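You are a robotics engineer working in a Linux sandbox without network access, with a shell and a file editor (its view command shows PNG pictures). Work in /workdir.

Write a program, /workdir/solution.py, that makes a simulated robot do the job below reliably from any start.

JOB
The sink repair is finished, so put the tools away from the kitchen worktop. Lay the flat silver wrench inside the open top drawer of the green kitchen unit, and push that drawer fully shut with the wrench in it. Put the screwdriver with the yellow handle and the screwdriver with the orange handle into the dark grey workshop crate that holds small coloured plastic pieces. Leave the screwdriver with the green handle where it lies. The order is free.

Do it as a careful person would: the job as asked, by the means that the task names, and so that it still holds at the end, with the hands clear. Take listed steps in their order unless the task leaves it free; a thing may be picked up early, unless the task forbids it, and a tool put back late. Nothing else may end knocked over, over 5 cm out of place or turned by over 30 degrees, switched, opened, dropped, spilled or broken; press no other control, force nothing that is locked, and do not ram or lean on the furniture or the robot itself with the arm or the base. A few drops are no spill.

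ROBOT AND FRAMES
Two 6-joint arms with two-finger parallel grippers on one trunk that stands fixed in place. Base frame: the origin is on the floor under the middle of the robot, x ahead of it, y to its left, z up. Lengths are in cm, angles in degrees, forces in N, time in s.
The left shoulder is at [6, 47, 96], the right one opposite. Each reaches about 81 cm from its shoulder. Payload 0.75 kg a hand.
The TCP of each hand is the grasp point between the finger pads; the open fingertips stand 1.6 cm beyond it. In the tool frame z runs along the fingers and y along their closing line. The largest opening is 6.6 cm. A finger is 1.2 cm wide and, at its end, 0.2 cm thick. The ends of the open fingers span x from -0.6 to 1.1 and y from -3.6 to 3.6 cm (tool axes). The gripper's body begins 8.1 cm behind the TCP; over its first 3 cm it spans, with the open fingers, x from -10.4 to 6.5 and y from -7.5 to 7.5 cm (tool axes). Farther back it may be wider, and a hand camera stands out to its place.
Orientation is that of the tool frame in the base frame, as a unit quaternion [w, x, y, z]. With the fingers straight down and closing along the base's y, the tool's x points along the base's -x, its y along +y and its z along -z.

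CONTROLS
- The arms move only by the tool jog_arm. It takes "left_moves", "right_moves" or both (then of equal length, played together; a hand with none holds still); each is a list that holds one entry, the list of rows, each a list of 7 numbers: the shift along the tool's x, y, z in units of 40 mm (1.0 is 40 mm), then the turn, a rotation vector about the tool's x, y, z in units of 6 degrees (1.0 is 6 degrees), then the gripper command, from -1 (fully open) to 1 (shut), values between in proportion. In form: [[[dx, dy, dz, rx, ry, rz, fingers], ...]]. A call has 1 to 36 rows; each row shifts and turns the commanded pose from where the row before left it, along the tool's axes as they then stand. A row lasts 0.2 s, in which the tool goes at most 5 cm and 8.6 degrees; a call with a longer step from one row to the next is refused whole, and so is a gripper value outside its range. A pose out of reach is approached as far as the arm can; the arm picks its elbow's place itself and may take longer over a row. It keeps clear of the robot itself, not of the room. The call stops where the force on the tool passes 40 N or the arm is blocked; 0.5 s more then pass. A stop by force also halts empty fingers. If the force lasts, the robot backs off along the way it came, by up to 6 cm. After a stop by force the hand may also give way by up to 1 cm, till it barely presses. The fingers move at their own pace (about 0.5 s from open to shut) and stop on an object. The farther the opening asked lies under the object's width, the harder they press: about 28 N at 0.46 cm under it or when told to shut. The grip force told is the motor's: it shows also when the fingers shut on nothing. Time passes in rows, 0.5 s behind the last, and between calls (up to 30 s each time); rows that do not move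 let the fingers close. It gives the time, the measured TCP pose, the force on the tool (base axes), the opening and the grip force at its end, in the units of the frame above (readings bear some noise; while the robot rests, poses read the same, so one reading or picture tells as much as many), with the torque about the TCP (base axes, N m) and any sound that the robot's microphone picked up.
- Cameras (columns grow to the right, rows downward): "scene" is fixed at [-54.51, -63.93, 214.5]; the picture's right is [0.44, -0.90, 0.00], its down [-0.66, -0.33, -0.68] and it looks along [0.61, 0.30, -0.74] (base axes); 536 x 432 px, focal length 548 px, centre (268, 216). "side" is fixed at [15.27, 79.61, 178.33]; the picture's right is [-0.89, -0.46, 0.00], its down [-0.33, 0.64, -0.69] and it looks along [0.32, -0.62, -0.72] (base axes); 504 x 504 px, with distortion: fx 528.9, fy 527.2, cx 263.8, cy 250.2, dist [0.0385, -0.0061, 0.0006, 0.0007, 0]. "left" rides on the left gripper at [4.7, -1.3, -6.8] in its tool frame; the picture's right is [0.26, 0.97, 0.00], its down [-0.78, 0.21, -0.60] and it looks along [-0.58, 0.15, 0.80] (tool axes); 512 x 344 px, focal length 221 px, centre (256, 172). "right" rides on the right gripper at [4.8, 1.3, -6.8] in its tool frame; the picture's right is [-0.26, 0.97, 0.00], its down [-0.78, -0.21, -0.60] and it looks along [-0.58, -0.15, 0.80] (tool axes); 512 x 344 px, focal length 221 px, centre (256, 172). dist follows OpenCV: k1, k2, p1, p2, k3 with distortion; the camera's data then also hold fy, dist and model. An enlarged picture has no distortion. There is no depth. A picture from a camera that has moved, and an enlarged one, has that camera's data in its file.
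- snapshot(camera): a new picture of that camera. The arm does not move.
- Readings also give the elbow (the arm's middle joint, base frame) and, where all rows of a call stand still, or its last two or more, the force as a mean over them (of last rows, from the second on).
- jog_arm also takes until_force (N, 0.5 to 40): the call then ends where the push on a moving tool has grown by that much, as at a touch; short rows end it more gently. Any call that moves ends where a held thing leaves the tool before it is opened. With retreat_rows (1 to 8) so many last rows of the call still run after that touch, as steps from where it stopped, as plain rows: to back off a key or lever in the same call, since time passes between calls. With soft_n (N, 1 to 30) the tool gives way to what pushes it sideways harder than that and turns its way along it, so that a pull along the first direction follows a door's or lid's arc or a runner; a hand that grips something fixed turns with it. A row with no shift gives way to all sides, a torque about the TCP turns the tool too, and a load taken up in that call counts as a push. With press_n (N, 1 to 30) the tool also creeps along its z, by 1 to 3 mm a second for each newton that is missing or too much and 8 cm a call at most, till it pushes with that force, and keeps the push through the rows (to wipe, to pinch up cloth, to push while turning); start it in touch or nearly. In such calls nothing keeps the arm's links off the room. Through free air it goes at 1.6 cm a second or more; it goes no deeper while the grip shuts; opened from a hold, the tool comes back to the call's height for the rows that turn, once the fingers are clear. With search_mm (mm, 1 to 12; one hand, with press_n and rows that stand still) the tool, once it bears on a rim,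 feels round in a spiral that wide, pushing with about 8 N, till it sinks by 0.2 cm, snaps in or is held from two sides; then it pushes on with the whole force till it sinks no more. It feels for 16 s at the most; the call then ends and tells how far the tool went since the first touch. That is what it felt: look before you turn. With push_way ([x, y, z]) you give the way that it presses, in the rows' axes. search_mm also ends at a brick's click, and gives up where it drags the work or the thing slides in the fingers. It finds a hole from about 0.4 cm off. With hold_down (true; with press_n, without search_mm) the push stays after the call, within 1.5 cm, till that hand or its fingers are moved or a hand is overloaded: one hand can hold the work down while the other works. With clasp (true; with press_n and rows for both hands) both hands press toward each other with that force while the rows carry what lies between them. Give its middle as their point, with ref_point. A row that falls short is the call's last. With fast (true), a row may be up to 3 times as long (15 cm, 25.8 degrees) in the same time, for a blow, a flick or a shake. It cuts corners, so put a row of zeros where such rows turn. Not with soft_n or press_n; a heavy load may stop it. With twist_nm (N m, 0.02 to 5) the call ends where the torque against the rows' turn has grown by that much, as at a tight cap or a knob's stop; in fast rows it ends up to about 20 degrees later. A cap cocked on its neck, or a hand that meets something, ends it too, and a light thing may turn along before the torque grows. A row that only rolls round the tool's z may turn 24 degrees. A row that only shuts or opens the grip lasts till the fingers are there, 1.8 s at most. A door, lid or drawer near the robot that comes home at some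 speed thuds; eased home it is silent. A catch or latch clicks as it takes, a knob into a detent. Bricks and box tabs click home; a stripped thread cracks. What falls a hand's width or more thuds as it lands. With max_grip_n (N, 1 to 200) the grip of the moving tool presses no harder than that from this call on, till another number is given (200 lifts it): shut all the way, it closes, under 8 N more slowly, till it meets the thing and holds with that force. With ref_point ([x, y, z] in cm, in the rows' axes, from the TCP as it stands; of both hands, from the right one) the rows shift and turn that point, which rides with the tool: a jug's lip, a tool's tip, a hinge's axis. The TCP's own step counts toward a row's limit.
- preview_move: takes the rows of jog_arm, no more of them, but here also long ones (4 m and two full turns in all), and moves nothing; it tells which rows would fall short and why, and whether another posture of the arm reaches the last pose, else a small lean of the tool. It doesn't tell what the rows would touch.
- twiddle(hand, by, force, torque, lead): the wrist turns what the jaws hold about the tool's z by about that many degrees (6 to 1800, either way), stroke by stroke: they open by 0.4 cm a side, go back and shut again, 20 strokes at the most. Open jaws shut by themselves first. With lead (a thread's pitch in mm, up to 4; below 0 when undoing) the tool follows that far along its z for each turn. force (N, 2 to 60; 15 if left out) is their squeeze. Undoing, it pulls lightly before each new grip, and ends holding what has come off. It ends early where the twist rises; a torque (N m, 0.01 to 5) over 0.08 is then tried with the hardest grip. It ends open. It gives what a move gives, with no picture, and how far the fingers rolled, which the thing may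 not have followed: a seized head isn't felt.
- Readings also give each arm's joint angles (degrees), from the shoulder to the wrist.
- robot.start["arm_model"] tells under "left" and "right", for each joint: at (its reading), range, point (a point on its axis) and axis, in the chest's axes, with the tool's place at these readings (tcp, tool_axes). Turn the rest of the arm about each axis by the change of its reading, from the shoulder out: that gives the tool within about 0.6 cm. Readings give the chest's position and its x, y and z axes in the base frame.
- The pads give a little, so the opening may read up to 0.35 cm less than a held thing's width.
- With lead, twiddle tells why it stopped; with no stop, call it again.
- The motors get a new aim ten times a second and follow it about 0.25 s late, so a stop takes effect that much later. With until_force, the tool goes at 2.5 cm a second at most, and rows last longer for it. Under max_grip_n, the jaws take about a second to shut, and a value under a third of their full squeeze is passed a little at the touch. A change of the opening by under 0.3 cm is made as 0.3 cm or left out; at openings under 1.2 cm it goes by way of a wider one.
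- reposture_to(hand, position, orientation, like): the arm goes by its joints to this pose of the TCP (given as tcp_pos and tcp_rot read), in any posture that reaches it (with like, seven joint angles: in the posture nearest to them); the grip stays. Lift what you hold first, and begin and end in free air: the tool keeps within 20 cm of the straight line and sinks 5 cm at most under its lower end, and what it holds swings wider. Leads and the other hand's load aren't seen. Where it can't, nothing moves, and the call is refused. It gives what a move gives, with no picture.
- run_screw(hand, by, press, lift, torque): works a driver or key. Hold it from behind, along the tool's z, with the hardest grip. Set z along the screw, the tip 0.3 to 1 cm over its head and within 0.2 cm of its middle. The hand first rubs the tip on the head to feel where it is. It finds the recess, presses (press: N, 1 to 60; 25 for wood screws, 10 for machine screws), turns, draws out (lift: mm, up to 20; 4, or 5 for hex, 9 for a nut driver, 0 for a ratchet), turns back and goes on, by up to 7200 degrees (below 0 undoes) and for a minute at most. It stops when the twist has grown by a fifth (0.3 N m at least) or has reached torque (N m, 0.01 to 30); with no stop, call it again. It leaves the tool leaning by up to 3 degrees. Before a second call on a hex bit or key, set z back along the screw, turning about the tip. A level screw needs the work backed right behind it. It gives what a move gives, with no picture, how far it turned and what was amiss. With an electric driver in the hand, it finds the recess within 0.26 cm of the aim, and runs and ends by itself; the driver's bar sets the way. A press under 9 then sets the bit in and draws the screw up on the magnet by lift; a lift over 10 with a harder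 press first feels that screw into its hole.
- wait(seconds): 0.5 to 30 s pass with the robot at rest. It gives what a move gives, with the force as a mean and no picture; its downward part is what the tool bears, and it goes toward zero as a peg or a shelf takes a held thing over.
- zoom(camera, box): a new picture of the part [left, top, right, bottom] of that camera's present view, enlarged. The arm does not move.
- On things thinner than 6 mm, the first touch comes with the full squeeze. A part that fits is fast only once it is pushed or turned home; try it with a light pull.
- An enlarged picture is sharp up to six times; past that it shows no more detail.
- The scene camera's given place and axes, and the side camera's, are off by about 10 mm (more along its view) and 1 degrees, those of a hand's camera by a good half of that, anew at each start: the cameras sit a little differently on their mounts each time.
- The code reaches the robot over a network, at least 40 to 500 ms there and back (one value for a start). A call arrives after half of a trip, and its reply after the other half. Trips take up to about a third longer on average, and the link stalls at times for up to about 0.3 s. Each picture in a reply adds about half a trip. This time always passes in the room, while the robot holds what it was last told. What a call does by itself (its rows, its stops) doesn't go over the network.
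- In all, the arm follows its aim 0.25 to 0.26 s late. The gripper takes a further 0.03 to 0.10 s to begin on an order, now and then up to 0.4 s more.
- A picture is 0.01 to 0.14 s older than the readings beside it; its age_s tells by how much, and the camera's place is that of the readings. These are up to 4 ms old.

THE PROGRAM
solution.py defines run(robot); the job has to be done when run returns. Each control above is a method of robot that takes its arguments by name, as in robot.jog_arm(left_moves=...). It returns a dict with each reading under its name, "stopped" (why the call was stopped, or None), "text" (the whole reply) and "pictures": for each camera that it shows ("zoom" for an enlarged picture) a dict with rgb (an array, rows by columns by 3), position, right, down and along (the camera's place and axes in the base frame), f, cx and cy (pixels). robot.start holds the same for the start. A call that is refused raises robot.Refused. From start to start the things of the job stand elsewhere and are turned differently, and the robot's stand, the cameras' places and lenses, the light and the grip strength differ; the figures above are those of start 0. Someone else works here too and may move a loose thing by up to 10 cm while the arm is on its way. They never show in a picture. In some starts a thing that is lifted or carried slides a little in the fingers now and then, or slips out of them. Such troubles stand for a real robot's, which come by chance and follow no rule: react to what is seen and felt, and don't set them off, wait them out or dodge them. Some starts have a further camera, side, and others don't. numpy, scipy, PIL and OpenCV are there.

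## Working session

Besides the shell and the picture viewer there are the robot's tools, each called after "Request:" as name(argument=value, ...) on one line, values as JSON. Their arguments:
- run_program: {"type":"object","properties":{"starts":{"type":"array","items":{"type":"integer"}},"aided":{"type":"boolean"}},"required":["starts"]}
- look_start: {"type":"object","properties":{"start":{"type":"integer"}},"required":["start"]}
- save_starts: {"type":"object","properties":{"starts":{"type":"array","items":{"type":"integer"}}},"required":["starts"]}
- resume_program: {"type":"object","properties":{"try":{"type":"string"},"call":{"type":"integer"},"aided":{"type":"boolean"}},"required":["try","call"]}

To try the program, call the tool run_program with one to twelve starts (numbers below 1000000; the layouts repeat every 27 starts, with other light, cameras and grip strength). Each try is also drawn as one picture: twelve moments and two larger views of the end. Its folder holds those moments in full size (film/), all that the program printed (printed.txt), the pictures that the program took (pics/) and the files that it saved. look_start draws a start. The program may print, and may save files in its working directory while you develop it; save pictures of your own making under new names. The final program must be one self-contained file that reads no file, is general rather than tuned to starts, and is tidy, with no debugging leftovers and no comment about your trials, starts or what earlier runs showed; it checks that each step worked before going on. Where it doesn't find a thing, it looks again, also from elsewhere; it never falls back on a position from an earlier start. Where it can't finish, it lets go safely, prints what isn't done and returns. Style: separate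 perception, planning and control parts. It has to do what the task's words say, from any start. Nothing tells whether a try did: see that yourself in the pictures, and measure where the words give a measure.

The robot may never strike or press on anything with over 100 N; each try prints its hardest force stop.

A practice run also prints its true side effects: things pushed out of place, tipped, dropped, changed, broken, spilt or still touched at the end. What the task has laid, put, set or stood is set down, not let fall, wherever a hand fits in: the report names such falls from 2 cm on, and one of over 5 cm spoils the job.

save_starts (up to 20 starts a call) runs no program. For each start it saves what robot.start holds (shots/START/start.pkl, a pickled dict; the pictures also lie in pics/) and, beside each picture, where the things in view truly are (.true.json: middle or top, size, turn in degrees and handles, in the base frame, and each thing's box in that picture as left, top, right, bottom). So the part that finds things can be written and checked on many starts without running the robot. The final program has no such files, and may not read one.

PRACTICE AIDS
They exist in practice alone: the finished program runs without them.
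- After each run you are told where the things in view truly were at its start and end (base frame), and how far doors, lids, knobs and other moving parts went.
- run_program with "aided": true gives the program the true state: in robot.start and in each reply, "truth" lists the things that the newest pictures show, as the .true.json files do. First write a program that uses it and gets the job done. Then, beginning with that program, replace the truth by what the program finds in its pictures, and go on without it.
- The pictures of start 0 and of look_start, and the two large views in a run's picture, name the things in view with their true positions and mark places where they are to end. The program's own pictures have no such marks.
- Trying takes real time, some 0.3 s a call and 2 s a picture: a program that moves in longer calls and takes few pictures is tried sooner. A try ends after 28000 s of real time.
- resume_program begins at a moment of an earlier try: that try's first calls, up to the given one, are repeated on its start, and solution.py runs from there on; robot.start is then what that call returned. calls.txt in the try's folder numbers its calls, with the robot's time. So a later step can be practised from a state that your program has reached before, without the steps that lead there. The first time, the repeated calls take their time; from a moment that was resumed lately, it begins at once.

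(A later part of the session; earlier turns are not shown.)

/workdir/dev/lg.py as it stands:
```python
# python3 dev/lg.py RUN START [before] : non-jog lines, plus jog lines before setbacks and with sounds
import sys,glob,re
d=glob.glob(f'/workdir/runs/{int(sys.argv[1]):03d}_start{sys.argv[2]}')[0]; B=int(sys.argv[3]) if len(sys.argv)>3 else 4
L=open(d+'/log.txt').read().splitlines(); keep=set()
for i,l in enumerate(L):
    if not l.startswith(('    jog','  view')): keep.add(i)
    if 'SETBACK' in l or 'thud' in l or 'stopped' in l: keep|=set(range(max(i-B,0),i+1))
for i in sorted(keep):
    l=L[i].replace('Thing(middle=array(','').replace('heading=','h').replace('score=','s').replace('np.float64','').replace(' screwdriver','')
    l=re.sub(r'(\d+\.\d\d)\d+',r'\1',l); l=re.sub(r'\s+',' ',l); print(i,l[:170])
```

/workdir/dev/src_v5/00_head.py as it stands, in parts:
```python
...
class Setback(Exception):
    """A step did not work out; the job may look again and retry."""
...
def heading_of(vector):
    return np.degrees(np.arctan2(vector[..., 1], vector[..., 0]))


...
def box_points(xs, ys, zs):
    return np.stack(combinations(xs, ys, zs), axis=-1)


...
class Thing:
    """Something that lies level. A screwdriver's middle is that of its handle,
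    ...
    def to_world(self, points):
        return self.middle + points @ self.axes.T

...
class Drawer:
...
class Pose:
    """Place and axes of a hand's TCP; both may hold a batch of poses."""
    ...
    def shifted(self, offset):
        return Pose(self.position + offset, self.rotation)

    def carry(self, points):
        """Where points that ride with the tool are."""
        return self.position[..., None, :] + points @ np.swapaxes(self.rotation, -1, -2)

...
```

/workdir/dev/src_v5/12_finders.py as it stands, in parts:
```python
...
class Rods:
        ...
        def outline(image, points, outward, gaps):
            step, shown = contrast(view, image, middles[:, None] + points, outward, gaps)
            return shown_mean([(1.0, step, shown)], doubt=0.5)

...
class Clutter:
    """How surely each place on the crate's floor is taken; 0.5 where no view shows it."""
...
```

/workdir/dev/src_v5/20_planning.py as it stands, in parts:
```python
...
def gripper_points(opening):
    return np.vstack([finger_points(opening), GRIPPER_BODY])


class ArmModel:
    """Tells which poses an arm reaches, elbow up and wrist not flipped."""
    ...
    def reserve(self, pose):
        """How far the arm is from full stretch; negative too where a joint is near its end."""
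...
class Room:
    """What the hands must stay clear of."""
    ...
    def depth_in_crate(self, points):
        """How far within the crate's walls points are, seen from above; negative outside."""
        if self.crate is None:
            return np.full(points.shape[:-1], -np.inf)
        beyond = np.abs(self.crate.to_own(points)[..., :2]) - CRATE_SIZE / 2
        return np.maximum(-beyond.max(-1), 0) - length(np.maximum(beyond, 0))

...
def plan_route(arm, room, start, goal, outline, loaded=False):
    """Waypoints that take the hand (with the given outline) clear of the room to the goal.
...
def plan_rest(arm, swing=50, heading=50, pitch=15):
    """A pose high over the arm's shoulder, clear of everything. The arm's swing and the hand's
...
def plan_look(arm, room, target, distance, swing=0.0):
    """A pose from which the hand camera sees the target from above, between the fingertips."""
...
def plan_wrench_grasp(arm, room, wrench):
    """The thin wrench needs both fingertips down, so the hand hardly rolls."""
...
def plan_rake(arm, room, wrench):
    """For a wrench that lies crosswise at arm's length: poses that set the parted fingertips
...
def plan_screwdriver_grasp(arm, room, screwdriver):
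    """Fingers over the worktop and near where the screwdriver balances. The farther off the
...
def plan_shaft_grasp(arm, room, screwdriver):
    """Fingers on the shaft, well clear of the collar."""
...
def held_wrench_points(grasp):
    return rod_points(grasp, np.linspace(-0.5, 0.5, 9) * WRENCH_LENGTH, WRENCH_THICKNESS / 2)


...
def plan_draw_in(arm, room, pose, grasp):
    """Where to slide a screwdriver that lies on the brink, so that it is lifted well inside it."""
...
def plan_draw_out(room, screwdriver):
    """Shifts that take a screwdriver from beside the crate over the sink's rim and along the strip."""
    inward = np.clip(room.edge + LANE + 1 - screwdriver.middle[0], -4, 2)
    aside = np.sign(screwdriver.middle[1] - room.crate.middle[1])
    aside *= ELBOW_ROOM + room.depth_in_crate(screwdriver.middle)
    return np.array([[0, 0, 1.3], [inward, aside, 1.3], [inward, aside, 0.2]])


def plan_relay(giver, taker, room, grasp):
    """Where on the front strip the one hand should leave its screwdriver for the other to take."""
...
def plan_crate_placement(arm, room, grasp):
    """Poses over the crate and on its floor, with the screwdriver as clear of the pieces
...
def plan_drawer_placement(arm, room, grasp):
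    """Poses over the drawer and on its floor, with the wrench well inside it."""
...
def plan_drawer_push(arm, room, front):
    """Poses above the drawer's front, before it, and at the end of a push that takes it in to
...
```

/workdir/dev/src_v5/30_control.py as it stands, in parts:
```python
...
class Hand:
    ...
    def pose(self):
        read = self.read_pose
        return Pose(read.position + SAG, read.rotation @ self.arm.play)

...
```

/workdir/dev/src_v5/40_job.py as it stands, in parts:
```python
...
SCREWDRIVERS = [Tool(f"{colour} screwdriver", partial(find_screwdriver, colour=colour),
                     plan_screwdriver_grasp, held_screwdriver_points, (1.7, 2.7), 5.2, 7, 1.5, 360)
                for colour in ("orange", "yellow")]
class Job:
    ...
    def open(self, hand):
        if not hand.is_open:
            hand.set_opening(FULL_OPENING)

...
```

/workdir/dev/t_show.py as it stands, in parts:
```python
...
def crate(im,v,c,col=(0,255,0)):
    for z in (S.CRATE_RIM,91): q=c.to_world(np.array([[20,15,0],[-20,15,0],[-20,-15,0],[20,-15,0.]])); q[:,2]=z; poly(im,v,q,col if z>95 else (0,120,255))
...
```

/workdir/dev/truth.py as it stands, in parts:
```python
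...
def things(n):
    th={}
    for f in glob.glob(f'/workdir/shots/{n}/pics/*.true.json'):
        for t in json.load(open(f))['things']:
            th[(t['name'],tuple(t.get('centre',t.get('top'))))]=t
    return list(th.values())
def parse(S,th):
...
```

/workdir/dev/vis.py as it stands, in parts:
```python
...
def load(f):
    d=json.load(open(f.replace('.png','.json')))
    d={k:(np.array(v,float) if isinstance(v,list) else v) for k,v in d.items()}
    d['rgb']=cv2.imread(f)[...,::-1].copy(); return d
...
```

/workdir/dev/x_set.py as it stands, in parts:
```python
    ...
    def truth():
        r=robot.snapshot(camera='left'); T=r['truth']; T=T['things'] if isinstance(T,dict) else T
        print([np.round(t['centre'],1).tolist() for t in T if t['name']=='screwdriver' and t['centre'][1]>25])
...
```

Request:
run_program(starts=[406,434,462,500,528,560,571,617,646,661,686,728])

```text
start 406: the program ran to its end; ended at 319 s after 207 calls; force stops 0; side effects: none; picture: runs/041_start406/film.png
truly, at the start (base frame, cm): ten millimeter wrench middle [62.3, -42.7, 91.3], turned -20.0 degrees; top kitchen unit drawer inside top [54.8, -77.9, 76.8], turned -90.0 degrees; top kitchen unit drawer middle [48.2, -77.9, 78.7], slid to 32.0 (shut 0.0, open 47.5); screwdriver middle [52.0, -10.3, 92.1], turned 82.0 degrees; scrap crate middle [73.4, 39.9, 97.0], turned 11.0 degrees; screwdriver middle [52.0, 10.7, 92.1], turned 82.0 degrees; failed print middle [56.2, 47.9, 92.6], turned 7.0 degrees; failed print middle [58.1, 43.5, 92.6], turned 94.0 degrees; failed print middle [60.9, 49.0, 92.6], turned 174.0 degrees; failed print middle [60.3, 37.1, 92.6], turned 172.0 degrees; failed print middle [62.7, 41.7, 92.6], turned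 15.0 degrees; failed print middle [61.3, 28.0, 92.6], turned 91.0 degrees
truly, at the end (base frame, cm): ten millimeter wrench middle [75.6, -70.0, 77.0], turned 2.0 degrees; top kitchen unit drawer middle [80.2, -77.9, 78.7], slid to 0.0 (shut 0.0, open 47.5); screwdriver middle [69.7, 37.3, 93.6], turned -166.0 degrees; scrap crate middle [73.4, 39.9, 97.0], turned 11.0 degrees; screwdriver middle [65.7, 41.1, 92.6], turned -6.0 degrees
truly, parts that move: top kitchen unit drawer slides from 0 (shut) to 475 (open) mm: 320 at the start, 0 to 320.3 on the way, 0 at the end; second kitchen unit drawer slides from 0 (shut) to 475 (open) mm: 0 at the start, 0 to 0 on the way, 0 at the end; third kitchen unit drawer slides from 0 (shut) to 475 (open) mm: 0 at the start, 0 to 0 on the way, 0 at the end

start 434: the program ran to its end; ended at 304 s after 195 calls; force stops 1, the hardest at 40 N; side effects: none; picture: runs/041_start434/film.png
truly, at the start (base frame, cm): ten millimeter wrench middle [67.9, -44.5, 91.3], turned -66.0 degrees; top kitchen unit drawer inside top [59.8, -72.9, 76.8], turned -90.0 degrees; top kitchen unit drawer middle [53.2, -72.9, 78.7], slid to 32.0 (shut 0.0, open 47.5); screwdriver middle [57.0, -5.3, 92.1], turned 82.0 degrees; scrap crate middle [79.6, 44.9, 97.0], turned -176.0 degrees; screwdriver middle [57.0, 15.7, 92.1], turned 82.0 degrees; failed print middle [63.1, 47.3, 92.6], turned 156.0 degrees; failed print middle [63.0, 52.7, 92.6], turned 6.0 degrees; failed print middle [65.0, 42.8, 92.6], turned 55.0 degrees; failed print middle [67.8, 52.0, 92.6], turned 9.0 degrees
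truly, at the end (base frame, cm): ten millimeter wrench middle [79.8, -64.5, 77.0], turned 179.0 degrees; top kitchen unit drawer middle [85.2, -72.9, 78.7], slid to -0.0 (shut 0.0, open 47.5); screwdriver middle [73.2, 50.5, 94.9], turned -112.0 degrees; scrap crate middle [79.0, 44.9, 97.0], turned -177.0 degrees; screwdriver middle [71.0, 43.2, 93.4], turned 156.0 degrees
truly, parts that move: top kitchen unit drawer slides from 0 (shut) to 475 (open) mm: 320 at the start, 0 to 320 on the way, -0 at the end; toaster lever slides from 0 (shut) to 76 (open) mm: -0 at the start, -0 to -0 on the way, -0 at the end; third kitchen unit drawer slides from 0 (shut) to 475 (open) mm: 0 at the start, 0 to 0 on the way, 0 at the end

start 462: the program ran to its end; ended at 323 s after 207 calls; force stops 4, the hardest at 40 N; side effects: none; picture: runs/041_start462/film.png
truly, at the start (base frame, cm): ten millimeter wrench middle [73.0, -39.7, 91.3], turned 40.0 degrees; top kitchen unit drawer inside top [59.8, -72.8, 76.8], turned -90.0 degrees; top kitchen unit drawer middle [53.2, -72.8, 78.7], slid to 32.0 (shut 0.0, open 47.5); screwdriver middle [57.0, -5.3, 92.1], turned 82.0 degrees; scrap crate middle [79.2, 40.3, 97.2], turned -8.0 degrees; screwdriver middle [57.0, 15.7, 92.1], turned 82.0 degrees; failed print middle [65.9, 48.6, 92.7], turned 75.0 degrees; failed print middle [65.5, 53.4, 92.7], turned -12.0 degrees; failed print middle [65.9, 41.9, 92.8], turned 153.0 degrees; failed print middle [63.9, 32.9, 92.9], turned 72.0 degrees
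truly, at the end (base frame, cm): ten millimeter wrench middle [81.4, -69.8, 77.0], turned 1.0 degrees; top kitchen unit drawer middle [85.2, -72.8, 78.7], slid to 0.0 (shut 0.0, open 47.5); screwdriver middle [72.2, 47.4, 93.7], turned 175.0 degrees; scrap crate middle [79.2, 40.3, 97.2], turned -8.0 degrees; screwdriver middle [70.8, 38.3, 92.8], turned 96.0 degrees
truly, parts that move: top kitchen unit drawer slides from 0 (shut) to 475 (open) mm: 320 at the start, 0 to 320.3 on the way, 0 at the end; toaster browning dial turns from 0 (shut) to 250 (open) degrees: 100 at the start, 100 to 100 on the way, 100 at the end; second kitchen unit drawer slides from 0 (shut) to 475 (open) mm: 0 at the start, 0 to 0 on the way, 0 at the end; third kitchen unit drawer slides from 0 (shut) to 475 (open) mm: 0 at the start, 0 to 0 on the way, 0 at the end; toaster lever slides from 0 (shut) to 76 (open) mm: -0 at the start, -0 to -0 on the way, -0 at the end

start 500: the program ran to its end; ended at 360 s after 221 calls; force stops 0; side effects: none; picture: runs/041_start500/film.png
truly, at the start (base frame, cm): ten millimeter wrench middle [71.3, -38.1, 91.3], turned -163.0 degrees; top kitchen unit drawer inside top [54.8, -72.9, 76.8], turned -90.0 degrees; top kitchen unit drawer middle [48.2, -72.9, 78.7], slid to 32.0 (shut 0.0, open 47.5); screwdriver middle [52.0, -5.3, 92.1], turned 82.0 degrees; scrap crate middle [78.5, 48.6, 97.0], turned 178.0 degrees; screwdriver middle [52.0, 15.7, 92.1], turned 82.0 degrees
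truly, at the end (base frame, cm): ten millimeter wrench middle [75.6, -65.3, 77.0], turned -180.0 degrees; top kitchen unit drawer middle [80.2, -72.9, 78.7], slid to 0.0 (shut 0.0, open 47.5); screwdriver middle [71.0, 48.0, 95.1], turned 157.0 degrees; scrap crate middle [78.5, 48.6, 97.0], turned 178.0 degrees; screwdriver middle [68.7, 46.5, 93.7], turned 158.0 degrees
truly, parts that move: top kitchen unit drawer slides from 0 (shut) to 475 (open) mm: 320 at the start, 0 to 320 on the way, 0 at the end; toaster browning dial turns from 0 (shut) to 250 (open) degrees: 100 at the start, 100 to 100 on the way, 100 at the end

start 528: the program ran to its end; ended at 295 s after 169 calls; force stops 0; side effects: none; picture: runs/041_start528/film.png
truly, at the start (base frame, cm): ten millimeter wrench middle [58.0, -31.1, 91.3], turned -107.0 degrees; top kitchen unit drawer inside top [49.8, -72.9, 76.8], turned -90.0 degrees; top kitchen unit drawer middle [43.2, -72.9, 78.7], slid to 32.0 (shut 0.0, open 47.5); screwdriver middle [47.0, -5.3, 92.1], turned 82.0 degrees; scrap crate middle [63.0, 42.4, 97.2], turned 94.0 degrees; screwdriver middle [47.0, 15.7, 92.1], turned 82.0 degrees; failed print middle [51.8, 44.7, 92.8], turned -109.0 degrees; failed print middle [52.5, 54.7, 92.7], turned 35.0 degrees; failed print middle [54.8, 48.8, 92.8], turned -143.0 degrees; failed print middle [54.7, 39.9, 92.8], turned -118.0 degrees; failed print middle [52.2, 31.2, 92.9], turned -104.0 degrees; failed print middle [52.7, 26.4, 93.0], turned 89.0 degrees; failed print middle [61.2, 43.5, 92.8], turned 109.0 degrees; failed print middle [60.9, 38.6, 92.9], turned 81.0 degrees; failed print middle [60.9, 56.9, 92.7], turned -35.0 degrees; failed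 print middle [59.7, 32.0, 92.9], turned 97.0 degrees
truly, at the end (base frame, cm): ten millimeter wrench middle [70.8, -64.1, 77.0], turned -179.0 degrees; top kitchen unit drawer middle [75.2, -72.9, 78.7], slid to -0.0 (shut 0.0, open 47.5); screwdriver middle [58.0, 45.3, 93.7], turned -112.0 degrees; scrap crate middle [63.0, 42.4, 97.2], turned 94.0 degrees; screwdriver middle [47.0, 15.7, 92.1], turned 82.0 degrees; failed print middle [52.5, 54.7, 92.7], turned 35.0 degrees; failed print middle [51.8, 44.7, 92.8], turned -109.0 degrees; failed print middle [54.8, 48.8, 92.8], turned -143.0 degrees
truly, parts that move: top kitchen unit drawer slides from 0 (shut) to 475 (open) mm: 320 at the start, -0 to 320 on the way, -0 at the end; toaster browning dial turns from 0 (shut) to 250 (open) degrees: 100 at the start, 100 to 100 on the way, 100 at the end; second kitchen unit drawer slides from 0 (shut) to 475 (open) mm: 0 at the start, 0 to 0 on the way, 0 at the end; third kitchen unit drawer slides from 0 (shut) to 475 (open) mm: 0 at the start, 0 to 0 on the way, 0 at the end; toaster lever slides from 0 (shut) to 76 (open) mm: -0 at the start, -0 to -0 on the way, -0 at the end
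While trying to put the orange screwdriver into the crate: there is no clear way for the hand.
While trying to put the orange screwdriver into the crate: there is no clear way for the hand.
While trying to put the orange screwdriver into the crate: there is no clear way for the hand.
Not done: put the orange screwdriver into the crate.

start 560: the program ran to its end; ended at 325 s after 214 calls; force stops 2, the hardest at 40 N; side effects: none; picture: runs/041_start560/film.png
truly, at the start (base frame, cm): ten millimeter wrench middle [73.5, -41.0, 91.3], turned -73.0 degrees; top kitchen unit drawer inside top [59.8, -72.8, 76.8], turned -90.0 degrees; top kitchen unit drawer middle [53.2, -72.8, 78.7], slid to 32.0 (shut 0.0, open 47.5); screwdriver middle [57.0, -5.3, 92.1], turned 82.0 degrees; scrap crate middle [76.6, 42.2, 97.2], turned 6.0 degrees; screwdriver middle [57.0, 15.7, 92.1], turned 82.0 degrees; failed print middle [61.7, 47.2, 92.7], turned 89.0 degrees; failed print middle [63.3, 40.7, 92.8], turned 166.0 degrees; failed print middle [66.1, 45.0, 92.8], turned 10.0 degrees; failed print middle [63.4, 31.5, 92.9], turned 85.0 degrees
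truly, at the end (base frame, cm): ten millimeter wrench middle [80.1, -65.4, 77.0], turned 179.0 degrees; top kitchen unit drawer middle [85.2, -72.8, 78.7], slid to 0.0 (shut 0.0, open 47.5); screwdriver middle [73.5, 38.5, 95.1], turned -74.0 degrees; scrap crate middle [76.6, 42.2, 97.2], turned 6.0 degrees; screwdriver middle [71.7, 50.3, 92.7], turned -94.0 degrees
truly, parts that move: top kitchen unit drawer slides from 0 (shut) to 475 (open) mm: 320 at the start, 0 to 320.3 on the way, 0 at the end; second kitchen unit drawer slides from 0 (shut) to 475 (open) mm: 0 at the start, 0 to 0 on the way, 0 at the end; third kitchen unit drawer slides from 0 (shut) to 475 (open) mm: 0 at the start, 0 to 0 on the way, 0 at the end; toaster lever slides from 0 (shut) to 76 (open) mm: -0 at the start, -0 to -0 on the way, -0 at the end

start 571: the program ran to its end; ended at 324 s after 196 calls; force stops 0; side effects: none; picture: runs/041_start571/film.png
truly, at the start (base frame, cm): ten millimeter wrench middle [61.7, -53.7, 91.3], turned 160.0 degrees; top kitchen unit drawer inside top [49.8, -87.8, 76.8], turned -90.0 degrees; top kitchen unit drawer middle [43.2, -87.8, 78.7], slid to 32.0 (shut 0.0, open 47.5); screwdriver middle [47.0, -20.3, 92.1], turned 82.0 degrees; scrap crate middle [73.5, 31.8, 97.0], turned 8.0 degrees; screwdriver middle [47.0, 0.7, 92.1], turned 82.0 degrees; failed print middle [56.9, 41.0, 92.6], turned 3.0 degrees; failed print middle [58.5, 36.5, 92.6], turned 90.0 degrees; failed print middle [61.6, 41.8, 92.6], turned 170.0 degrees; mug middle [65.0, 56.8, 95.7], turned 90.0 degrees; failed print middle [60.2, 29.9, 92.6], turned 168.0 degrees; failed print middle [63.0, 34.4, 92.6], turned 11.0 degrees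; teaspoon middle [59.5, 65.0, 91.7], turned 100.0 degrees
truly, at the end (base frame, cm): ten millimeter wrench middle [74.2, -76.8, 77.0], turned 160.0 degrees; top kitchen unit drawer middle [75.2, -87.8, 78.7], slid to 0.0 (shut 0.0, open 47.5); screwdriver middle [70.4, 38.5, 95.2], turned 154.0 degrees; scrap crate middle [73.5, 31.8, 97.0], turned 8.0 degrees; screwdriver middle [66.3, 34.1, 93.4], turned 132.0 degrees; teaspoon middle [59.5, 65.0, 91.7], turned 100.0 degrees
truly, parts that move: top kitchen unit drawer slides from 0 (shut) to 475 (open) mm: 320 at the start, 0 to 320.1 on the way, 0 at the end; toaster browning dial turns from 0 (shut) to 250 (open) degrees: 100 at the start, 100 to 100 on the way, 100 at the end; second kitchen unit drawer slides from 0 (shut) to 475 (open) mm: 0 at the start, 0 to 0 on the way, 0 at the end

start 617: the program ran to its end; ended at 271 s after 169 calls; force stops 0; side effects: none; picture: runs/041_start617/film.png
truly, at the start (base frame, cm): ten millimeter wrench middle [68.0, -23.9, 91.3], turned 88.0 degrees; top kitchen unit drawer inside top [54.8, -62.9, 76.8], turned -90.0 degrees; top kitchen unit drawer middle [48.2, -62.9, 78.7], slid to 32.0 (shut 0.0, open 47.5); screwdriver middle [52.0, 4.7, 92.1], turned 82.0 degrees; scrap crate middle [78.4, 49.4, 97.2], turned 178.0 degrees; screwdriver middle [52.0, 25.7, 92.1], turned 82.0 degrees; failed print middle [62.2, 53.2, 92.8], turned 151.0 degrees; failed print middle [63.7, 48.5, 92.8], turned 50.0 degrees; failed print middle [62.6, 58.6, 92.7], turned 1.0 degrees; failed print middle [65.1, 39.9, 92.9], turned 120.0 degrees
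truly, at the end (base frame, cm): ten millimeter wrench middle [75.0, -56.0, 77.0], turned 1.0 degrees; top kitchen unit drawer middle [80.2, -62.9, 78.7], slid to 0.0 (shut 0.0, open 47.5); screwdriver middle [69.4, 45.5, 93.8], turned 64.0 degrees; scrap crate middle [78.2, 49.2, 97.2], turned 179.0 degrees; screwdriver middle [69.3, 49.0, 93.6], turned 154.0 degrees
truly, parts that move: top kitchen unit drawer slides from 0 (shut) to 475 (open) mm: 320 at the start, -0 to 320 on the way, 0 at the end; toaster cancel button slides from 0 (shut) to 2 (open) mm: -0 at the start, -0 to -0 on the way, -0 at the end; second kitchen unit drawer slides from 0 (shut) to 475 (open) mm: 0 at the start, 0 to 0 on the way, 0 at the end; toaster browning dial turns from 0 (shut) to 250 (open) degrees: 100 at the start, 100 to 100 on the way, 100 at the end; toaster lever slides from 0 (shut) to 76 (open) mm: -0 at the start, -0 to -0 on the way, -0 at the end; third kitchen unit drawer slides from 0 (shut) to 475 (open) mm: 0 at the start, 0 to 0 on the way, 0 at the end

start 646: the program ran to its end; ended at 342 s after 191 calls; force stops 0; side effects: none; picture: runs/041_start646/film.png
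truly, at the start (base frame, cm): ten millimeter wrench middle [65.5, -25.5, 91.3], turned 90.0 degrees; top kitchen unit drawer inside top [54.8, -62.9, 76.8], turned -90.0 degrees; top kitchen unit drawer middle [48.2, -62.9, 78.7], slid to 32.0 (shut 0.0, open 47.5); screwdriver middle [52.0, 4.7, 92.1], turned 82.0 degrees; scrap crate middle [76.7, 54.9, 97.0], turned 5.0 degrees; screwdriver middle [52.0, 25.7, 92.1], turned 82.0 degrees; failed print middle [63.4, 44.4, 92.6], turned 84.0 degrees; failed print middle [63.4, 53.6, 92.6], turned 165.0 degrees; failed print middle [61.9, 60.1, 92.6], turned 88.0 degrees; failed print middle [60.5, 64.7, 92.6], turned 1.0 degrees; failed print middle [66.3, 57.9, 92.6], turned 9.0 degrees; failed print middle [68.0, 45.8, 92.6], turned -36.0 degrees
truly, at the end (base frame, cm): ten millimeter wrench middle [75.7, -55.0, 77.0], turned -5.0 degrees; top kitchen unit drawer middle [80.2, -62.9, 78.7], slid to 0.0 (shut 0.0, open 47.5); screwdriver middle [70.9, 61.5, 93.4], turned -91.0 degrees; scrap crate middle [76.0, 55.0, 97.0], turned 5.0 degrees; screwdriver middle [69.9, 50.3, 94.9], turned 105.0 degrees; failed print middle [59.8, 64.9, 92.6], turned 1.0 degrees
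truly, parts that move: top kitchen unit drawer slides from 0 (shut) to 475 (open) mm: 320 at the start, 0 to 320 on the way, 0 at the end; toaster lever slides from 0 (shut) to 76 (open) mm: -0 at the start, -0 to -0 on the way, -0 at the end; third kitchen unit drawer slides from 0 (shut) to 475 (open) mm: 0 at the start, 0 to 0 on the way, 0 at the end
While trying to lay the wrench in the drawer: it slipped out of the fingers.

start 661: the program ran to its end; ended at 294 s after 194 calls; force stops 0; side effects: none; picture: runs/041_start661/film.png
truly, at the start (base frame, cm): ten millimeter wrench middle [66.6, -37.9, 91.3], turned -74.0 degrees; top kitchen unit drawer inside top [54.8, -72.8, 76.8], turned -90.0 degrees; top kitchen unit drawer middle [48.2, -72.8, 78.7], slid to 32.0 (shut 0.0, open 47.5); screwdriver middle [52.0, -5.3, 92.1], turned 82.0 degrees; scrap crate middle [74.7, 48.7, 97.0], turned 1.0 degrees; screwdriver middle [52.0, 15.7, 92.1], turned 82.0 degrees; failed print middle [61.3, 48.3, 92.6], turned 161.0 degrees; failed print middle [60.3, 55.0, 92.6], turned 84.0 degrees; failed print middle [60.7, 39.2, 92.6], turned 80.0 degrees; failed print middle [64.5, 52.4, 92.6], turned 5.0 degrees; failed print middle [65.4, 40.3, 92.6], turned -40.0 degrees
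truly, at the end (base frame, cm): ten millimeter wrench middle [76.8, -62.2, 77.0], turned -152.0 degrees; top kitchen unit drawer middle [80.2, -72.8, 78.7], slid to 0.0 (shut 0.0, open 47.5); screwdriver middle [72.8, 59.2, 94.4], turned 64.0 degrees; scrap crate middle [74.7, 48.7, 97.0], turned 1.0 degrees; screwdriver middle [68.3, 52.4, 93.4], turned -11.0 degrees
truly, parts that move: top kitchen unit drawer slides from 0 (shut) to 475 (open) mm: 320 at the start, 0 to 320 on the way, 0 at the end; toaster lever slides from 0 (shut) to 76 (open) mm: -0 at the start, -0 to -0 on the way, -0 at the end; third kitchen unit drawer slides from 0 (shut) to 475 (open) mm: 0 at the start, 0 to 0 on the way, 0 at the end

start 686: the program ran to its end; ended at 316 s after 207 calls; force stops 0; side effects: none; picture: runs/041_start686/film.png
truly, at the start (base frame, cm): ten millimeter wrench middle [70.0, -42.7, 91.3], turned 50.0 degrees; top kitchen unit drawer inside top [54.8, -72.8, 76.8], turned -90.0 degrees; top kitchen unit drawer middle [48.2, -72.8, 78.7], slid to 32.0 (shut 0.0, open 47.5); screwdriver middle [52.0, -5.3, 92.1], turned 82.0 degrees; scrap crate middle [75.5, 43.0, 97.2], turned 19.0 degrees; screwdriver middle [52.0, 15.7, 92.1], turned 82.0 degrees; failed print middle [59.9, 44.4, 92.8], turned 102.0 degrees; failed print middle [61.8, 50.3, 92.8], turned -178.0 degrees; failed print middle [62.9, 38.4, 92.9], turned 179.0 degrees; failed print middle [64.7, 43.3, 92.8], turned 23.0 degrees
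truly, at the end (base frame, cm): ten millimeter wrench middle [75.6, -65.6, 77.0], turned 0.0 degrees; top kitchen unit drawer middle [80.2, -72.8, 78.7], slid to -0.0 (shut 0.0, open 47.5); screwdriver middle [70.3, 39.1, 93.9], turned -69.0 degrees; scrap crate middle [74.8, 43.2, 97.2], turned 21.0 degrees; screwdriver middle [66.9, 43.2, 92.7], turned -68.0 degrees
truly, parts that move: top kitchen unit drawer slides from 0 (shut) to 475 (open) mm: 320 at the start, -0 to 320 on the way, -0 at the end; toaster cancel button slides from 0 (shut) to 2 (open) mm: -0 at the start, -0 to -0 on the way, -0 at the end; second kitchen unit drawer slides from 0 (shut) to 475 (open) mm: 0 at the start, 0 to 0 on the way, 0 at the end; toaster browning dial turns from 0 (shut) to 250 (open) degrees: 100 at the start, 100 to 100 on the way, 100 at the end; third kitchen unit drawer slides from 0 (shut) to 475 (open) mm: 0 at the start, 0 to 0 on the way, 0 at the end; toaster lever slides from 0 (shut) to 76 (open) mm: -0 at the start, -0 to -0 on the way, -0 at the end

start 728: the program ran to its end; ended at 338 s after 194 calls; force stops 0; side effects: none; picture: runs/041_start728/film.png
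truly, at the start (base frame, cm): ten millimeter wrench middle [64.8, -39.8, 91.3], turned 37.0 degrees; top kitchen unit drawer inside top [54.8, -72.9, 76.8], turned -90.0 degrees; top kitchen unit drawer middle [48.2, -72.9, 78.7], slid to 32.0 (shut 0.0, open 47.5); screwdriver middle [52.0, -5.3, 92.1], turned 82.0 degrees; scrap crate middle [72.4, 43.1, 97.2], turned -169.0 degrees; screwdriver middle [52.0, 15.7, 92.1], turned 82.0 degrees; failed print middle [54.9, 48.6, 92.7], turned 14.0 degrees; failed print middle [55.7, 43.2, 92.8], turned 164.0 degrees; failed print middle [58.2, 39.0, 92.8], turned 63.0 degrees; failed print middle [59.8, 48.5, 92.7], turned 17.0 degrees; failed print middle [64.4, 42.7, 92.8], turned -6.0 degrees; failed print middle [61.6, 30.9, 92.9], turned 133.0 degrees; failed print middle [65.8, 47.7, 92.7], turned -56.0 degrees; failed print middle [65.7, 53.0, 92.7], turned -73.0 degrees
truly, at the end (base frame, cm): ten millimeter wrench middle [75.4, -65.4, 77.0], turned -1.0 degrees; top kitchen unit drawer middle [80.2, -72.9, 78.7], slid to 0.0 (shut 0.0, open 47.5); screwdriver middle [72.4, 44.0, 93.5], turned -157.0 degrees; scrap crate middle [72.4, 43.1, 97.2], turned -169.0 degrees; screwdriver middle [62.7, 41.8, 92.8], turned -77.0 degrees; failed print middle [54.9, 48.6, 92.7], turned 14.0 degrees
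truly, parts that move: top kitchen unit drawer slides from 0 (shut) to 475 (open) mm: 320 at the start, 0 to 320 on the way, 0 at the end; toaster browning dial turns from 0 (shut) to 250 (open) degrees: 100 at the start, 100 to 100 on the way, 100 at the end; second kitchen unit drawer slides from 0 (shut) to 475 (open) mm: 0 at the start, 0 to 0 on the way, 0 at the end; third kitchen unit drawer slides from 0 (shut) to 475 (open) mm: 0 at the start, 0 to 0 on the way, 0 at the end; toaster lever slides from 0 (shut) to 76 (open) mm: -0 at the start, -0 to -0 on the way, -0 at the end
```

```bash
cd /workdir; head -3 solution.py; wc -l solution.py; python3 dev/lg.py 41 528 3 | sed -n '/put the orange/,/put the yellow/p' | cut -c1-170; for s in 434 462 560 646; do echo "-- $s"; grep -n "stopped\|SETBACK" runs/041_start$s/log.txt | cut -c1-130; done
```

```text
"""Put the tools away: the wrench into the drawer, two screwdrivers into the crate.

The file has four parts: perception (pictures to places), planning (places to hand poses),
1922 solution.py
84 ===== put the orange into the crate
88 search orange [52.28 16.09 92.08] [52.15, 15.49, 92.08]), h(1.70), s(0.75)) 0.75
89 twin [52.22, 16.15, 92.08]), h(4.59), s(0.75)) 0.75
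90 scene error [0.07 0.66 0. ] [[63.25, 41.96, 91. ]), h(-85.72), s(0.85)), [63.23, 42.04, 91. ]), h(-85.45), s(0.94))]
92  view 14 crate left play [-1.43 1.01 -1.88] mount [ 4.81 -1.53 -6.55]
93 hand crate [63.11, 42.46, 91. ]), h(-86.38), s(0.74))
94 grasp orange [52.15, 15.49, 92.08]), h(1.70), s(0.75)) pitch 36.00 skew 4.00 cost 3.36 [51.08 15.25 92.88]
95 SETBACK there is no clear way for the hand
96 ===== put the orange into the crate
100 search orange [52.24 15.46 92.08] [51.82, 15.46, 92.08]), h(1.57), s(0.72)) 0.72
101 twin [52.17, 15.5 , 92.08]), h(4.58), s(0.74)) 0.75
102 scene error [0.42 0.7 0. ] [[62.8 , 42.22, 91. ]), h(-84.82), s(0.84)), [62.83, 41.87, 91. ]), h(-85.62), s(0.93))]
105  view 18 crate left play [-1.55 1.05 -1.85] mount [ 4.78 -1.51 -6.56]
106 hand crate [63.17, 42.63, 91. ]), h(-86.24), s(0.71))
107 grasp orange [51.82, 15.46, 92.08]), h(1.57), s(0.72)) pitch 36.00 skew 8.00 cost 4.52 [51.16 15.19 92.88]
108 SETBACK there is no clear way for the hand
109 ===== put the orange into the crate
113 search orange [51.93 15.42 92.08] [51.77, 15.51, 92.08]), h(2.34), s(0.73)) 0.74
114 twin [51.85, 15.44, 92.08]), h(4.77), s(0.74)) 0.74
115 scene error [0.5 0.63 0. ] [[63.22, 42.14, 91. ]), h(-87.37), s(0.85)), [62.77, 41.89, 91. ]), h(-85.62), s(0.93))]
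117  view 22 crate left play [-1.44 0.68 -1.89] mount [ 4.81 -1.51 -6.54]
118 hand crate [63.2 , 42.35, 91. ]), h(-86.28), s(0.72))
119 grasp orange [51.77, 15.51, 92.08]), h(2.34), s(0.73)) pitch 36.00 skew 8.00 cost 4.57 [51.12 15.23 92.88]
120 SETBACK there is no clear way for the hand
121 ===== put the yellow into the crate
-- 434
76:    jog 100.00 r 3 {'press_n': 3} [64.47, -89.43, 79.87] F [6.5, -5.4, -2.2] w 0.00 g0 res 0.9 ['stopped in row 3 (right hand):
-- 462
140:    jog 179.20 l 9  [74.92, 39.72, 98.63] F [-36.2, 6.2, -8.3] w 3.20 g0 res 1.6 ['stopped in row 3 (left hand): the force on 
141:    jog 180.50 l 8  [74.98, 39.8, 99.11] F [-33.7, 4.7, -6.3] w 3.20 g0 res 1.9 ['stopped in row 4 (left hand): the force on t
142:    jog 181.90 l 8  [75.23, 39.68, 100.1] F [-12.2, 2.6, -1.4] w 3.20 g0 res 2.1 ['stopped in row 4 (left hand): the force on 
188:    jog 243.60 r 2  [62.49, -0.19, 96.36] F [-5.7, -4.7, -1.3] w 3.20 g0 res 1.4 ['stopped in row 2 (right hand): the force on
-- 560
207:    jog 266.60 l 2  [60.91, 1.81, 93.82] F [-19.5, 17.3, -4.5] w 5.58 g0 res 1.1 ['stopped in row 2 (left hand): the force on 
234:    jog 299.80 l 8  [74.36, 39.83, 100.3] F [5.4, -1.1, 5.4] w 3.30 g0 res 1.3 ['stopped in row 3 (left hand): the force on th
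-- 646
41:    jog 56.90 r 8  [43.91, -55.14, 87.91] F [-2.0, -1.5, -0.1] w 0.00 g21 res 22.2 ['heard: thud', 'stopped in row 6 (right han
42:SETBACK it slipped out of the fingers
```

```bash
cd /workdir && cat dev/t_plan.py; sed -n 91,92p runs/041_start528/log.txt | cut -c1-160; sed -n 60,80p runs/041_start434/log.txt | cut -c1-150
```

```text
import sys,time,pickle,numpy as np
sys.path.insert(0,'/workdir/dev'); import truth, lib as S
np.set_printoptions(precision=0,suppress=True)
def desc(g):
    return 'None' if g is None else 'c%.1f p%d k%d r%d'%(g.cost,g.pitch,g.skew,np.degrees(np.arcsin(g.pose.rotation[2,1])))
def route(arm,room,tool,g,goal):
    t0=time.time(); st=g.pose.shifted(tool.lift*S.UP); r=S.plan_route(arm,room,st,goal,np.vstack([S.gripper_points(2.),tool.outline(g)]),True); T['route'].append(time.time()-t0)
    w=S.sample_way(st,*r); return 'v%d h%d'%(len(r)-1,S.length(np.diff(w.position,axis=0))@room.hazard(w.position[1:]))
T={'route':[],'crate':[],'relay':[]}; sd=S.SCREWDRIVERS[0]
for n in map(int,sys.argv[1:]) if len(sys.argv)>1 else range(27):
    st=pickle.load(open(f'shots/{n}/start.pkl','rb')); o=truth.parse(S,truth.things(n)); o['crate'].middle[2]=91
    L,R=[S.ArmModel(st['arm_model'][k],np.array(st['chest position'])) for k in('left','right')]
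    room=S.Room(o["edge"]+.7,o["crate"],o["drawer"],S.Clutter()); room.clutter.map[:]=0.1; out='%2d'%n
    try:
        g=S.plan_wrench_grasp(R,room,o['wrench']); top,rest=S.plan_drawer_placement(R,room,g); out+=' W '+desc(g)+' '+route(R,room,S.WRENCH,g,top)
    except S.Setback as e: out+=' W '+str(e)
    room.drawer=None
    for c in('orange','yellow'):
        try:
            th=o[c]; g=S.plan_screwdriver_grasp(L,room,th); out+=' | '+desc(g)
            if (g is None or g.cost>4.5) and th.middle[1]<8:
                gr=S.plan_screwdriver_grasp(R,room,th); t0=time.time(); p=S.plan_relay(R,L,room,gr); T['relay'].append(time.time()-t0)
                th=S.Thing(p.carry(gr.middle[None])[0],S.heading_of(p.rotation@gr.axis)); g=S.plan_screwdriver_grasp(L,room,th)
                out+=" R%.0f i%.1f y%.0f h%.0f r%.0f>"%(gr.cost,th.middle[0]-room.edge,th.middle[1],th.heading,np.degrees(np.arcsin(p.rotation[2,1])))+desc(g)
            d=S.plan_draw_in(L,room,g.pose,g); out+=" d%.1f,%.0f"%tuple((d.position-g.pose.position)[:2]); g=S.replace(g,pose=d); t0=time.time(); e,r=S.plan_crate_placement(L,room,g); T['crate'].append(time.time()-t0); w=S.LOG.lines[-1].split(); out+=' C%.0f f%s ra%s ro%s '%(float(w[2]),w[-7],w[-5],w[-3])
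        except S.Setback as e: out+=' !'+str(e)
    print(out)
print({k:(round(np.mean(v),1),round(max(v),1)) for k,v in T.items() if v})
scene error [0.07 0.66 0.  ] [Thing(middle=array([63.25, 41.96, 91.  ]), heading=np.float64(-85.72800000000001), score=np.float64(0.8508679810857974)), Thing(mi
    jog 133.30 l 8  [45.05, 42.97, 117.33] F [-3.9, 1.0, -9.4] w 6.61 g0 res 5.1 
    jog 71.70 r 8  [27.25, -88.32, 80.85] F [-0.5, 9.9, 7.3] w 0.00 g24 res 17.3 
    jog 79.50 r 36  [51.38, -88.99, 80.36] F [-12.9, 10.9, 8.5] w 0.00 g24 res 14.3 
    jog 82.30 r 11  [58.94, -89.11, 80.18] F [-16.5, 11.9, 9.3] w 0.00 g24 res 8.7 
    jog 83.50 r 3 {'press_n': 7} [59.29, -89.12, 80.16] F [-16.6, 12.3, 9.1] w 0.00 g24 res 8.4 
    jog 84.80 r 3 {'press_n': 7} [59.64, -89.17, 80.13] F [-16.7, 12.9, 8.8] w 0.00 g24 res 7.9 
    jog 86.00 r 3 {'press_n': 7} [60.01, -89.18, 80.12] F [-16.7, 13.0, 8.4] w 0.00 g25 res 7.4 
    jog 87.20 r 3 {'press_n': 7} [60.27, -89.17, 80.11] F [-17.7, 12.9, 10.1] w 0.00 g24 res 7.1 
    jog 88.40 r 3 {'press_n': 7} [60.6, -89.18, 80.11] F [-17.7, 11.0, 9.0] w 0.00 g25 res 6.7 
    jog 89.70 r 3 {'press_n': 7} [60.94, -89.2, 80.09] F [-17.5, 13.3, 8.6] w 0.00 g24 res 6.3 
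    jog 90.90 r 3 {'press_n': 7} [61.33, -89.22, 80.04] F [-16.5, 11.6, 9.2] w 0.00 g24 res 5.7 
    jog 92.10 r 3 {'press_n': 7} [61.67, -89.24, 80.06] F [-17.4, 13.3, 9.8] w 0.00 g24 res 5.3 
    jog 93.30 r 3 {'press_n': 7} [61.98, -89.23, 80.03] F [-18.6, 12.8, 9.1] w 0.00 g24 res 4.9 
    jog 94.50 r 3 {'press_n': 7} [62.39, -89.24, 80.02] F [-17.8, 10.5, 9.8] w 0.00 g24 res 4.3 
    jog 95.80 r 3 {'press_n': 7} [62.82, -89.25, 80.03] F [-15.4, 11.0, 9.3] w 0.00 g24 res 3.7 
    jog 97.00 r 3 {'press_n': 7} [63.7, -88.95, 79.89] F [-15.4, 11.6, 8.3] w 0.00 g24 res 2.6 ['heard: click']
    jog 98.30 r 3 {'press_n': 3} [64.26, -88.99, 79.88] F [-13.7, 10.2, 7.4] w 0.00 g25 res 1.7 
    jog 100.00 r 3 {'press_n': 3} [64.47, -89.43, 79.87] F [6.5, -5.4, -2.2] w 0.00 g0 res 0.9 ['stopped in row 3 (right hand): the force on the tool 
pushed -0.95 1
    jog 103.20 r 13  [27.73, -88.17, 79.79] F [2.6, -10.3, -12.2] w 0.00 g0 res 17.2 
    jog 105.00 r 6  [27.11, -88.04, 95.49] F [1.5, 0.8, -8.7] w 0.00 g0 res 23.6 
    jog 106.20 r 1  [27.07, -88.0, 95.59] F [1.7, -0.8, -9.7] w 6.58 g0 res 23.6 
```

```bash
cd /workdir && cat > dev/t_chain.py <<'E'
# whole planning chain with estimate errors; counts failures by stage
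import sys,time,pickle,numpy as np,collections,multiprocessing as mp,os
os.environ['OMP_NUM_THREADS']='1'
sys.path.insert(0,'/workdir/dev'); import truth, lib as S
from scipy.spatial.transform import Rotation as Ro
MODE=sys.argv[1]; REP=int(sys.argv[2]); LAY=list(map(int,sys.argv[3:])) or range(27)
def one(a):
    n,k=a; rng=np.random.default_rng(n*100+k); fails=[]
    st=pickle.load(open(f'/workdir/shots/{n}/start.pkl','rb')); o=truth.parse(S,truth.things(n)); o['crate'].middle[2]=91
    L,R=[S.ArmModel(st['arm_model'][k],np.array(st['chest position'])) for k in('left','right')]
    for A in (L,R): A.play=Ro.from_rotvec(rng.normal(size=3)*1.8,degrees=True).as_matrix()
    def nz(t,s,h): return S.Thing(t.middle+np.r_[rng.normal(size=2)*s,0],t.heading+rng.normal()*h)
    dx=np.array([.6+rng.normal()*.5,0,0])
    def sh(t): return S.Thing(t.middle+dx,t.heading)
    room=S.Room(o['edge']+dx[0],nz(sh(o['crate']),.6,1.),S.Drawer(o['drawer'].front+dx[0],o['drawer'].middle+rng.normal()*.7),S.Clutter()); room.clutter.map[:]=0.1
    full=S.gripper_points(6.6); tmax=[0]
    def go(tag,arm,a,b,outline=full,loaded=False):
        a=S.Pose(a.position+rng.normal(size=3)*.35,a.rotation@Ro.from_rotvec(rng.normal(size=3)*.8,degrees=True).as_matrix())
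        t0=time.time()
        try: S.plan_route(arm,room,a,b,outline,loaded)
        except S.Setback: fails.append(tag)
        tmax[0]=max(tmax[0],time.time()-t0)
        return b
    def look(tag,arm,p,target,d=31.):
        try: return go(tag,arm,p,S.plan_look(arm,room,target,d))
        except S.Setback: fails.append(tag+' pose'); return p
    try:
        w=nz(sh(o['wrench']),.4,1.)
        if MODE=='moved': w=nz(w,4,20); w.middle[0]=max(w.middle[0],room.edge+3)
        p=look('look wrench',R,S.plan_rest(R),w.middle); g=S.plan_wrench_grasp(R,room,w)
        if g is None or abs(g.skew)>12:
            r=S.plan_rake(R,room,w)
            if r:
                p=go('rake',R,p,r[0]); w=S.Thing(w.middle+r[2].position-r[1].position,w.heading); p=look('look raked',R,r[2].shifted(4*S.UP),w.middle); g=S.plan_wrench_grasp(R,room,w)
        if g is None: raise S.Setback('no wrench grasp')
        go('hover wrench',R,p,g.hover); top,rest=S.plan_drawer_placement(R,room,g)
        go('carry wrench',R,g.pose.shifted(3.8*S.UP),top,np.vstack([S.gripper_points(1.3),S.held_wrench_points(g)]),True)
        p=look('check wrench',R,top,rest.carry(g.middle[None])[0])
        ps=S.plan_drawer_push(R,room,room.edge+S.RECESS) or S.plan_drawer_push(R,room,(room.edge+S.RECESS+room.drawer.front)/2)
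        p=go('to push',R,p,ps[0]); p=look('look shut',R,p,np.array([room.edge-12,room.drawer.middle+14,S.DRAWER_TOP]),45.)
        room.drawer=None; go('park r',R,p,S.plan_rest(R))
    except S.Setback as e: fails.append('W '+str(e))
    room.drawer=None; sd=S.SCREWDRIVERS[0]
    for c in('orange','yellow'):
        try:
            th=nz(sh(o[c]),.3,1.5)
            if MODE=='moved':
                for _ in range(99):
                    th=S.Thing(np.array([room.edge+rng.uniform(2,9),o[c].middle[1]+rng.uniform(-8,22),92.08]),rng.normal()*35)
                    if (room.depth_in_crate(th.to_world(S.box_points([4.5,0,-6,-13],[0],[0])))<-1.2).all(): break
            tag=c[0]+('(%.0f,%.0f,h%.0f,d%.0f) '%(th.middle[0]-room.edge,th.middle[1],th.heading,room.depth_in_crate(th.middle)) if MODE=='moved' else ' ')
            p=look(tag+'look',L,S.plan_rest(L),th.middle); g=S.plan_screwdriver_grasp(L,room,th); cost=g.cost if g else np.inf
            if cost>4.5 and th.middle[1]<8:
                go(tag+'park',L,p,S.plan_rest(L)); q=look(tag+'look r',R,S.plan_rest(R),th.middle)
                gr=S.plan_screwdriver_grasp(R,room,th)
                if gr is None: raise S.Setback('no right grasp')
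                go(tag+'hover r',R,q,gr.hover); q=S.plan_relay(R,L,room,gr); go(tag+'park r',R,q.shifted(3*S.UP),S.plan_rest(R))
                th=nz(S.Thing(q.carry(gr.middle[None])[0]*[1,1,0]+[0,0,92.08],S.heading_of(q.rotation@gr.axis)),.4,1.5); p=look(tag+'look2',L,S.plan_rest(L),th.middle)
            elif cost>12 and room.depth_in_crate(th.middle)>-8 and S.plan_shaft_grasp(L,room,th):
                gs=S.plan_shaft_grasp(L,room,th); go(tag+'hover shaft',L,p,gs.hover); s=S.plan_draw_out(room,th)[-1]
                if L.reserve(gs.pose.shifted(s))<.7: fails.append(tag+'draw-out reach')
                th=S.Thing(th.middle+s*[1,1,0],th.heading); p=look(tag+'look3',L,gs.pose.shifted(s+4*S.UP),th.middle)
            p=look(tag+'look crate',L,p,room.crate.middle-5*S.AHEAD,38.); g=S.plan_screwdriver_grasp(L,room,th)
            if g is None: raise S.Setback('no grasp')
            go(tag+'hover',L,p,g.hover); look(tag+'relook',L,g.hover,th.middle)
            e,r=S.plan_crate_placement(L,room,g); d=S.plan_draw_in(L,room,g.pose,g)
            go(tag+'carry',L,d.shifted(1.5*S.UP),e,np.vstack([S.gripper_points(2.2),sd.outline(g)]),True)
            p=look(tag+'check',L,e,r.carry(g.middle[None])[0]); go(tag+'park end',L,p,S.plan_rest(L))
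        except S.Setback as e: fails.append(tag+str(e))
    return n,fails,tmax[0]
if __name__=='__main__':
    with mp.Pool(os.cpu_count()) as P: res=P.map(one,[(n,k) for n in LAY for k in range(REP)],1)
    C=collections.Counter((n,f) for n,fs,_ in res for f in fs)
    print(len(res),'chains;',sum(bool(f) for _,f,_ in res),'with failures; slowest route %.1f s'%max(t for *_,t in res))
    print('; '.join(f'{n} {f}'+(f' x{c}' if c>1 else '') for (n,f),c in sorted(C.items())))
E
nproc; time python3 dev/t_chain.py start 6
```

```text
2
Still running in the background as job /tmp/bash_jobs.1000/e88a7f5ba010 (pid 3455).
```

```bash
cat /tmp/bash_jobs.1000/e88a7f5ba010/stdout /tmp/bash_jobs.1000/e88a7f5ba010/stderr
```

```text
2
162 chains; 4 with failures; slowest route 0.3 s
15 o hover x2; 15 o relook; 15 o there is no place in the crate that the hand reaches; 15 y there is no place in the crate that the hand reaches

real	11m33.039s
user	22m32.217s
sys	0m8.011s
```

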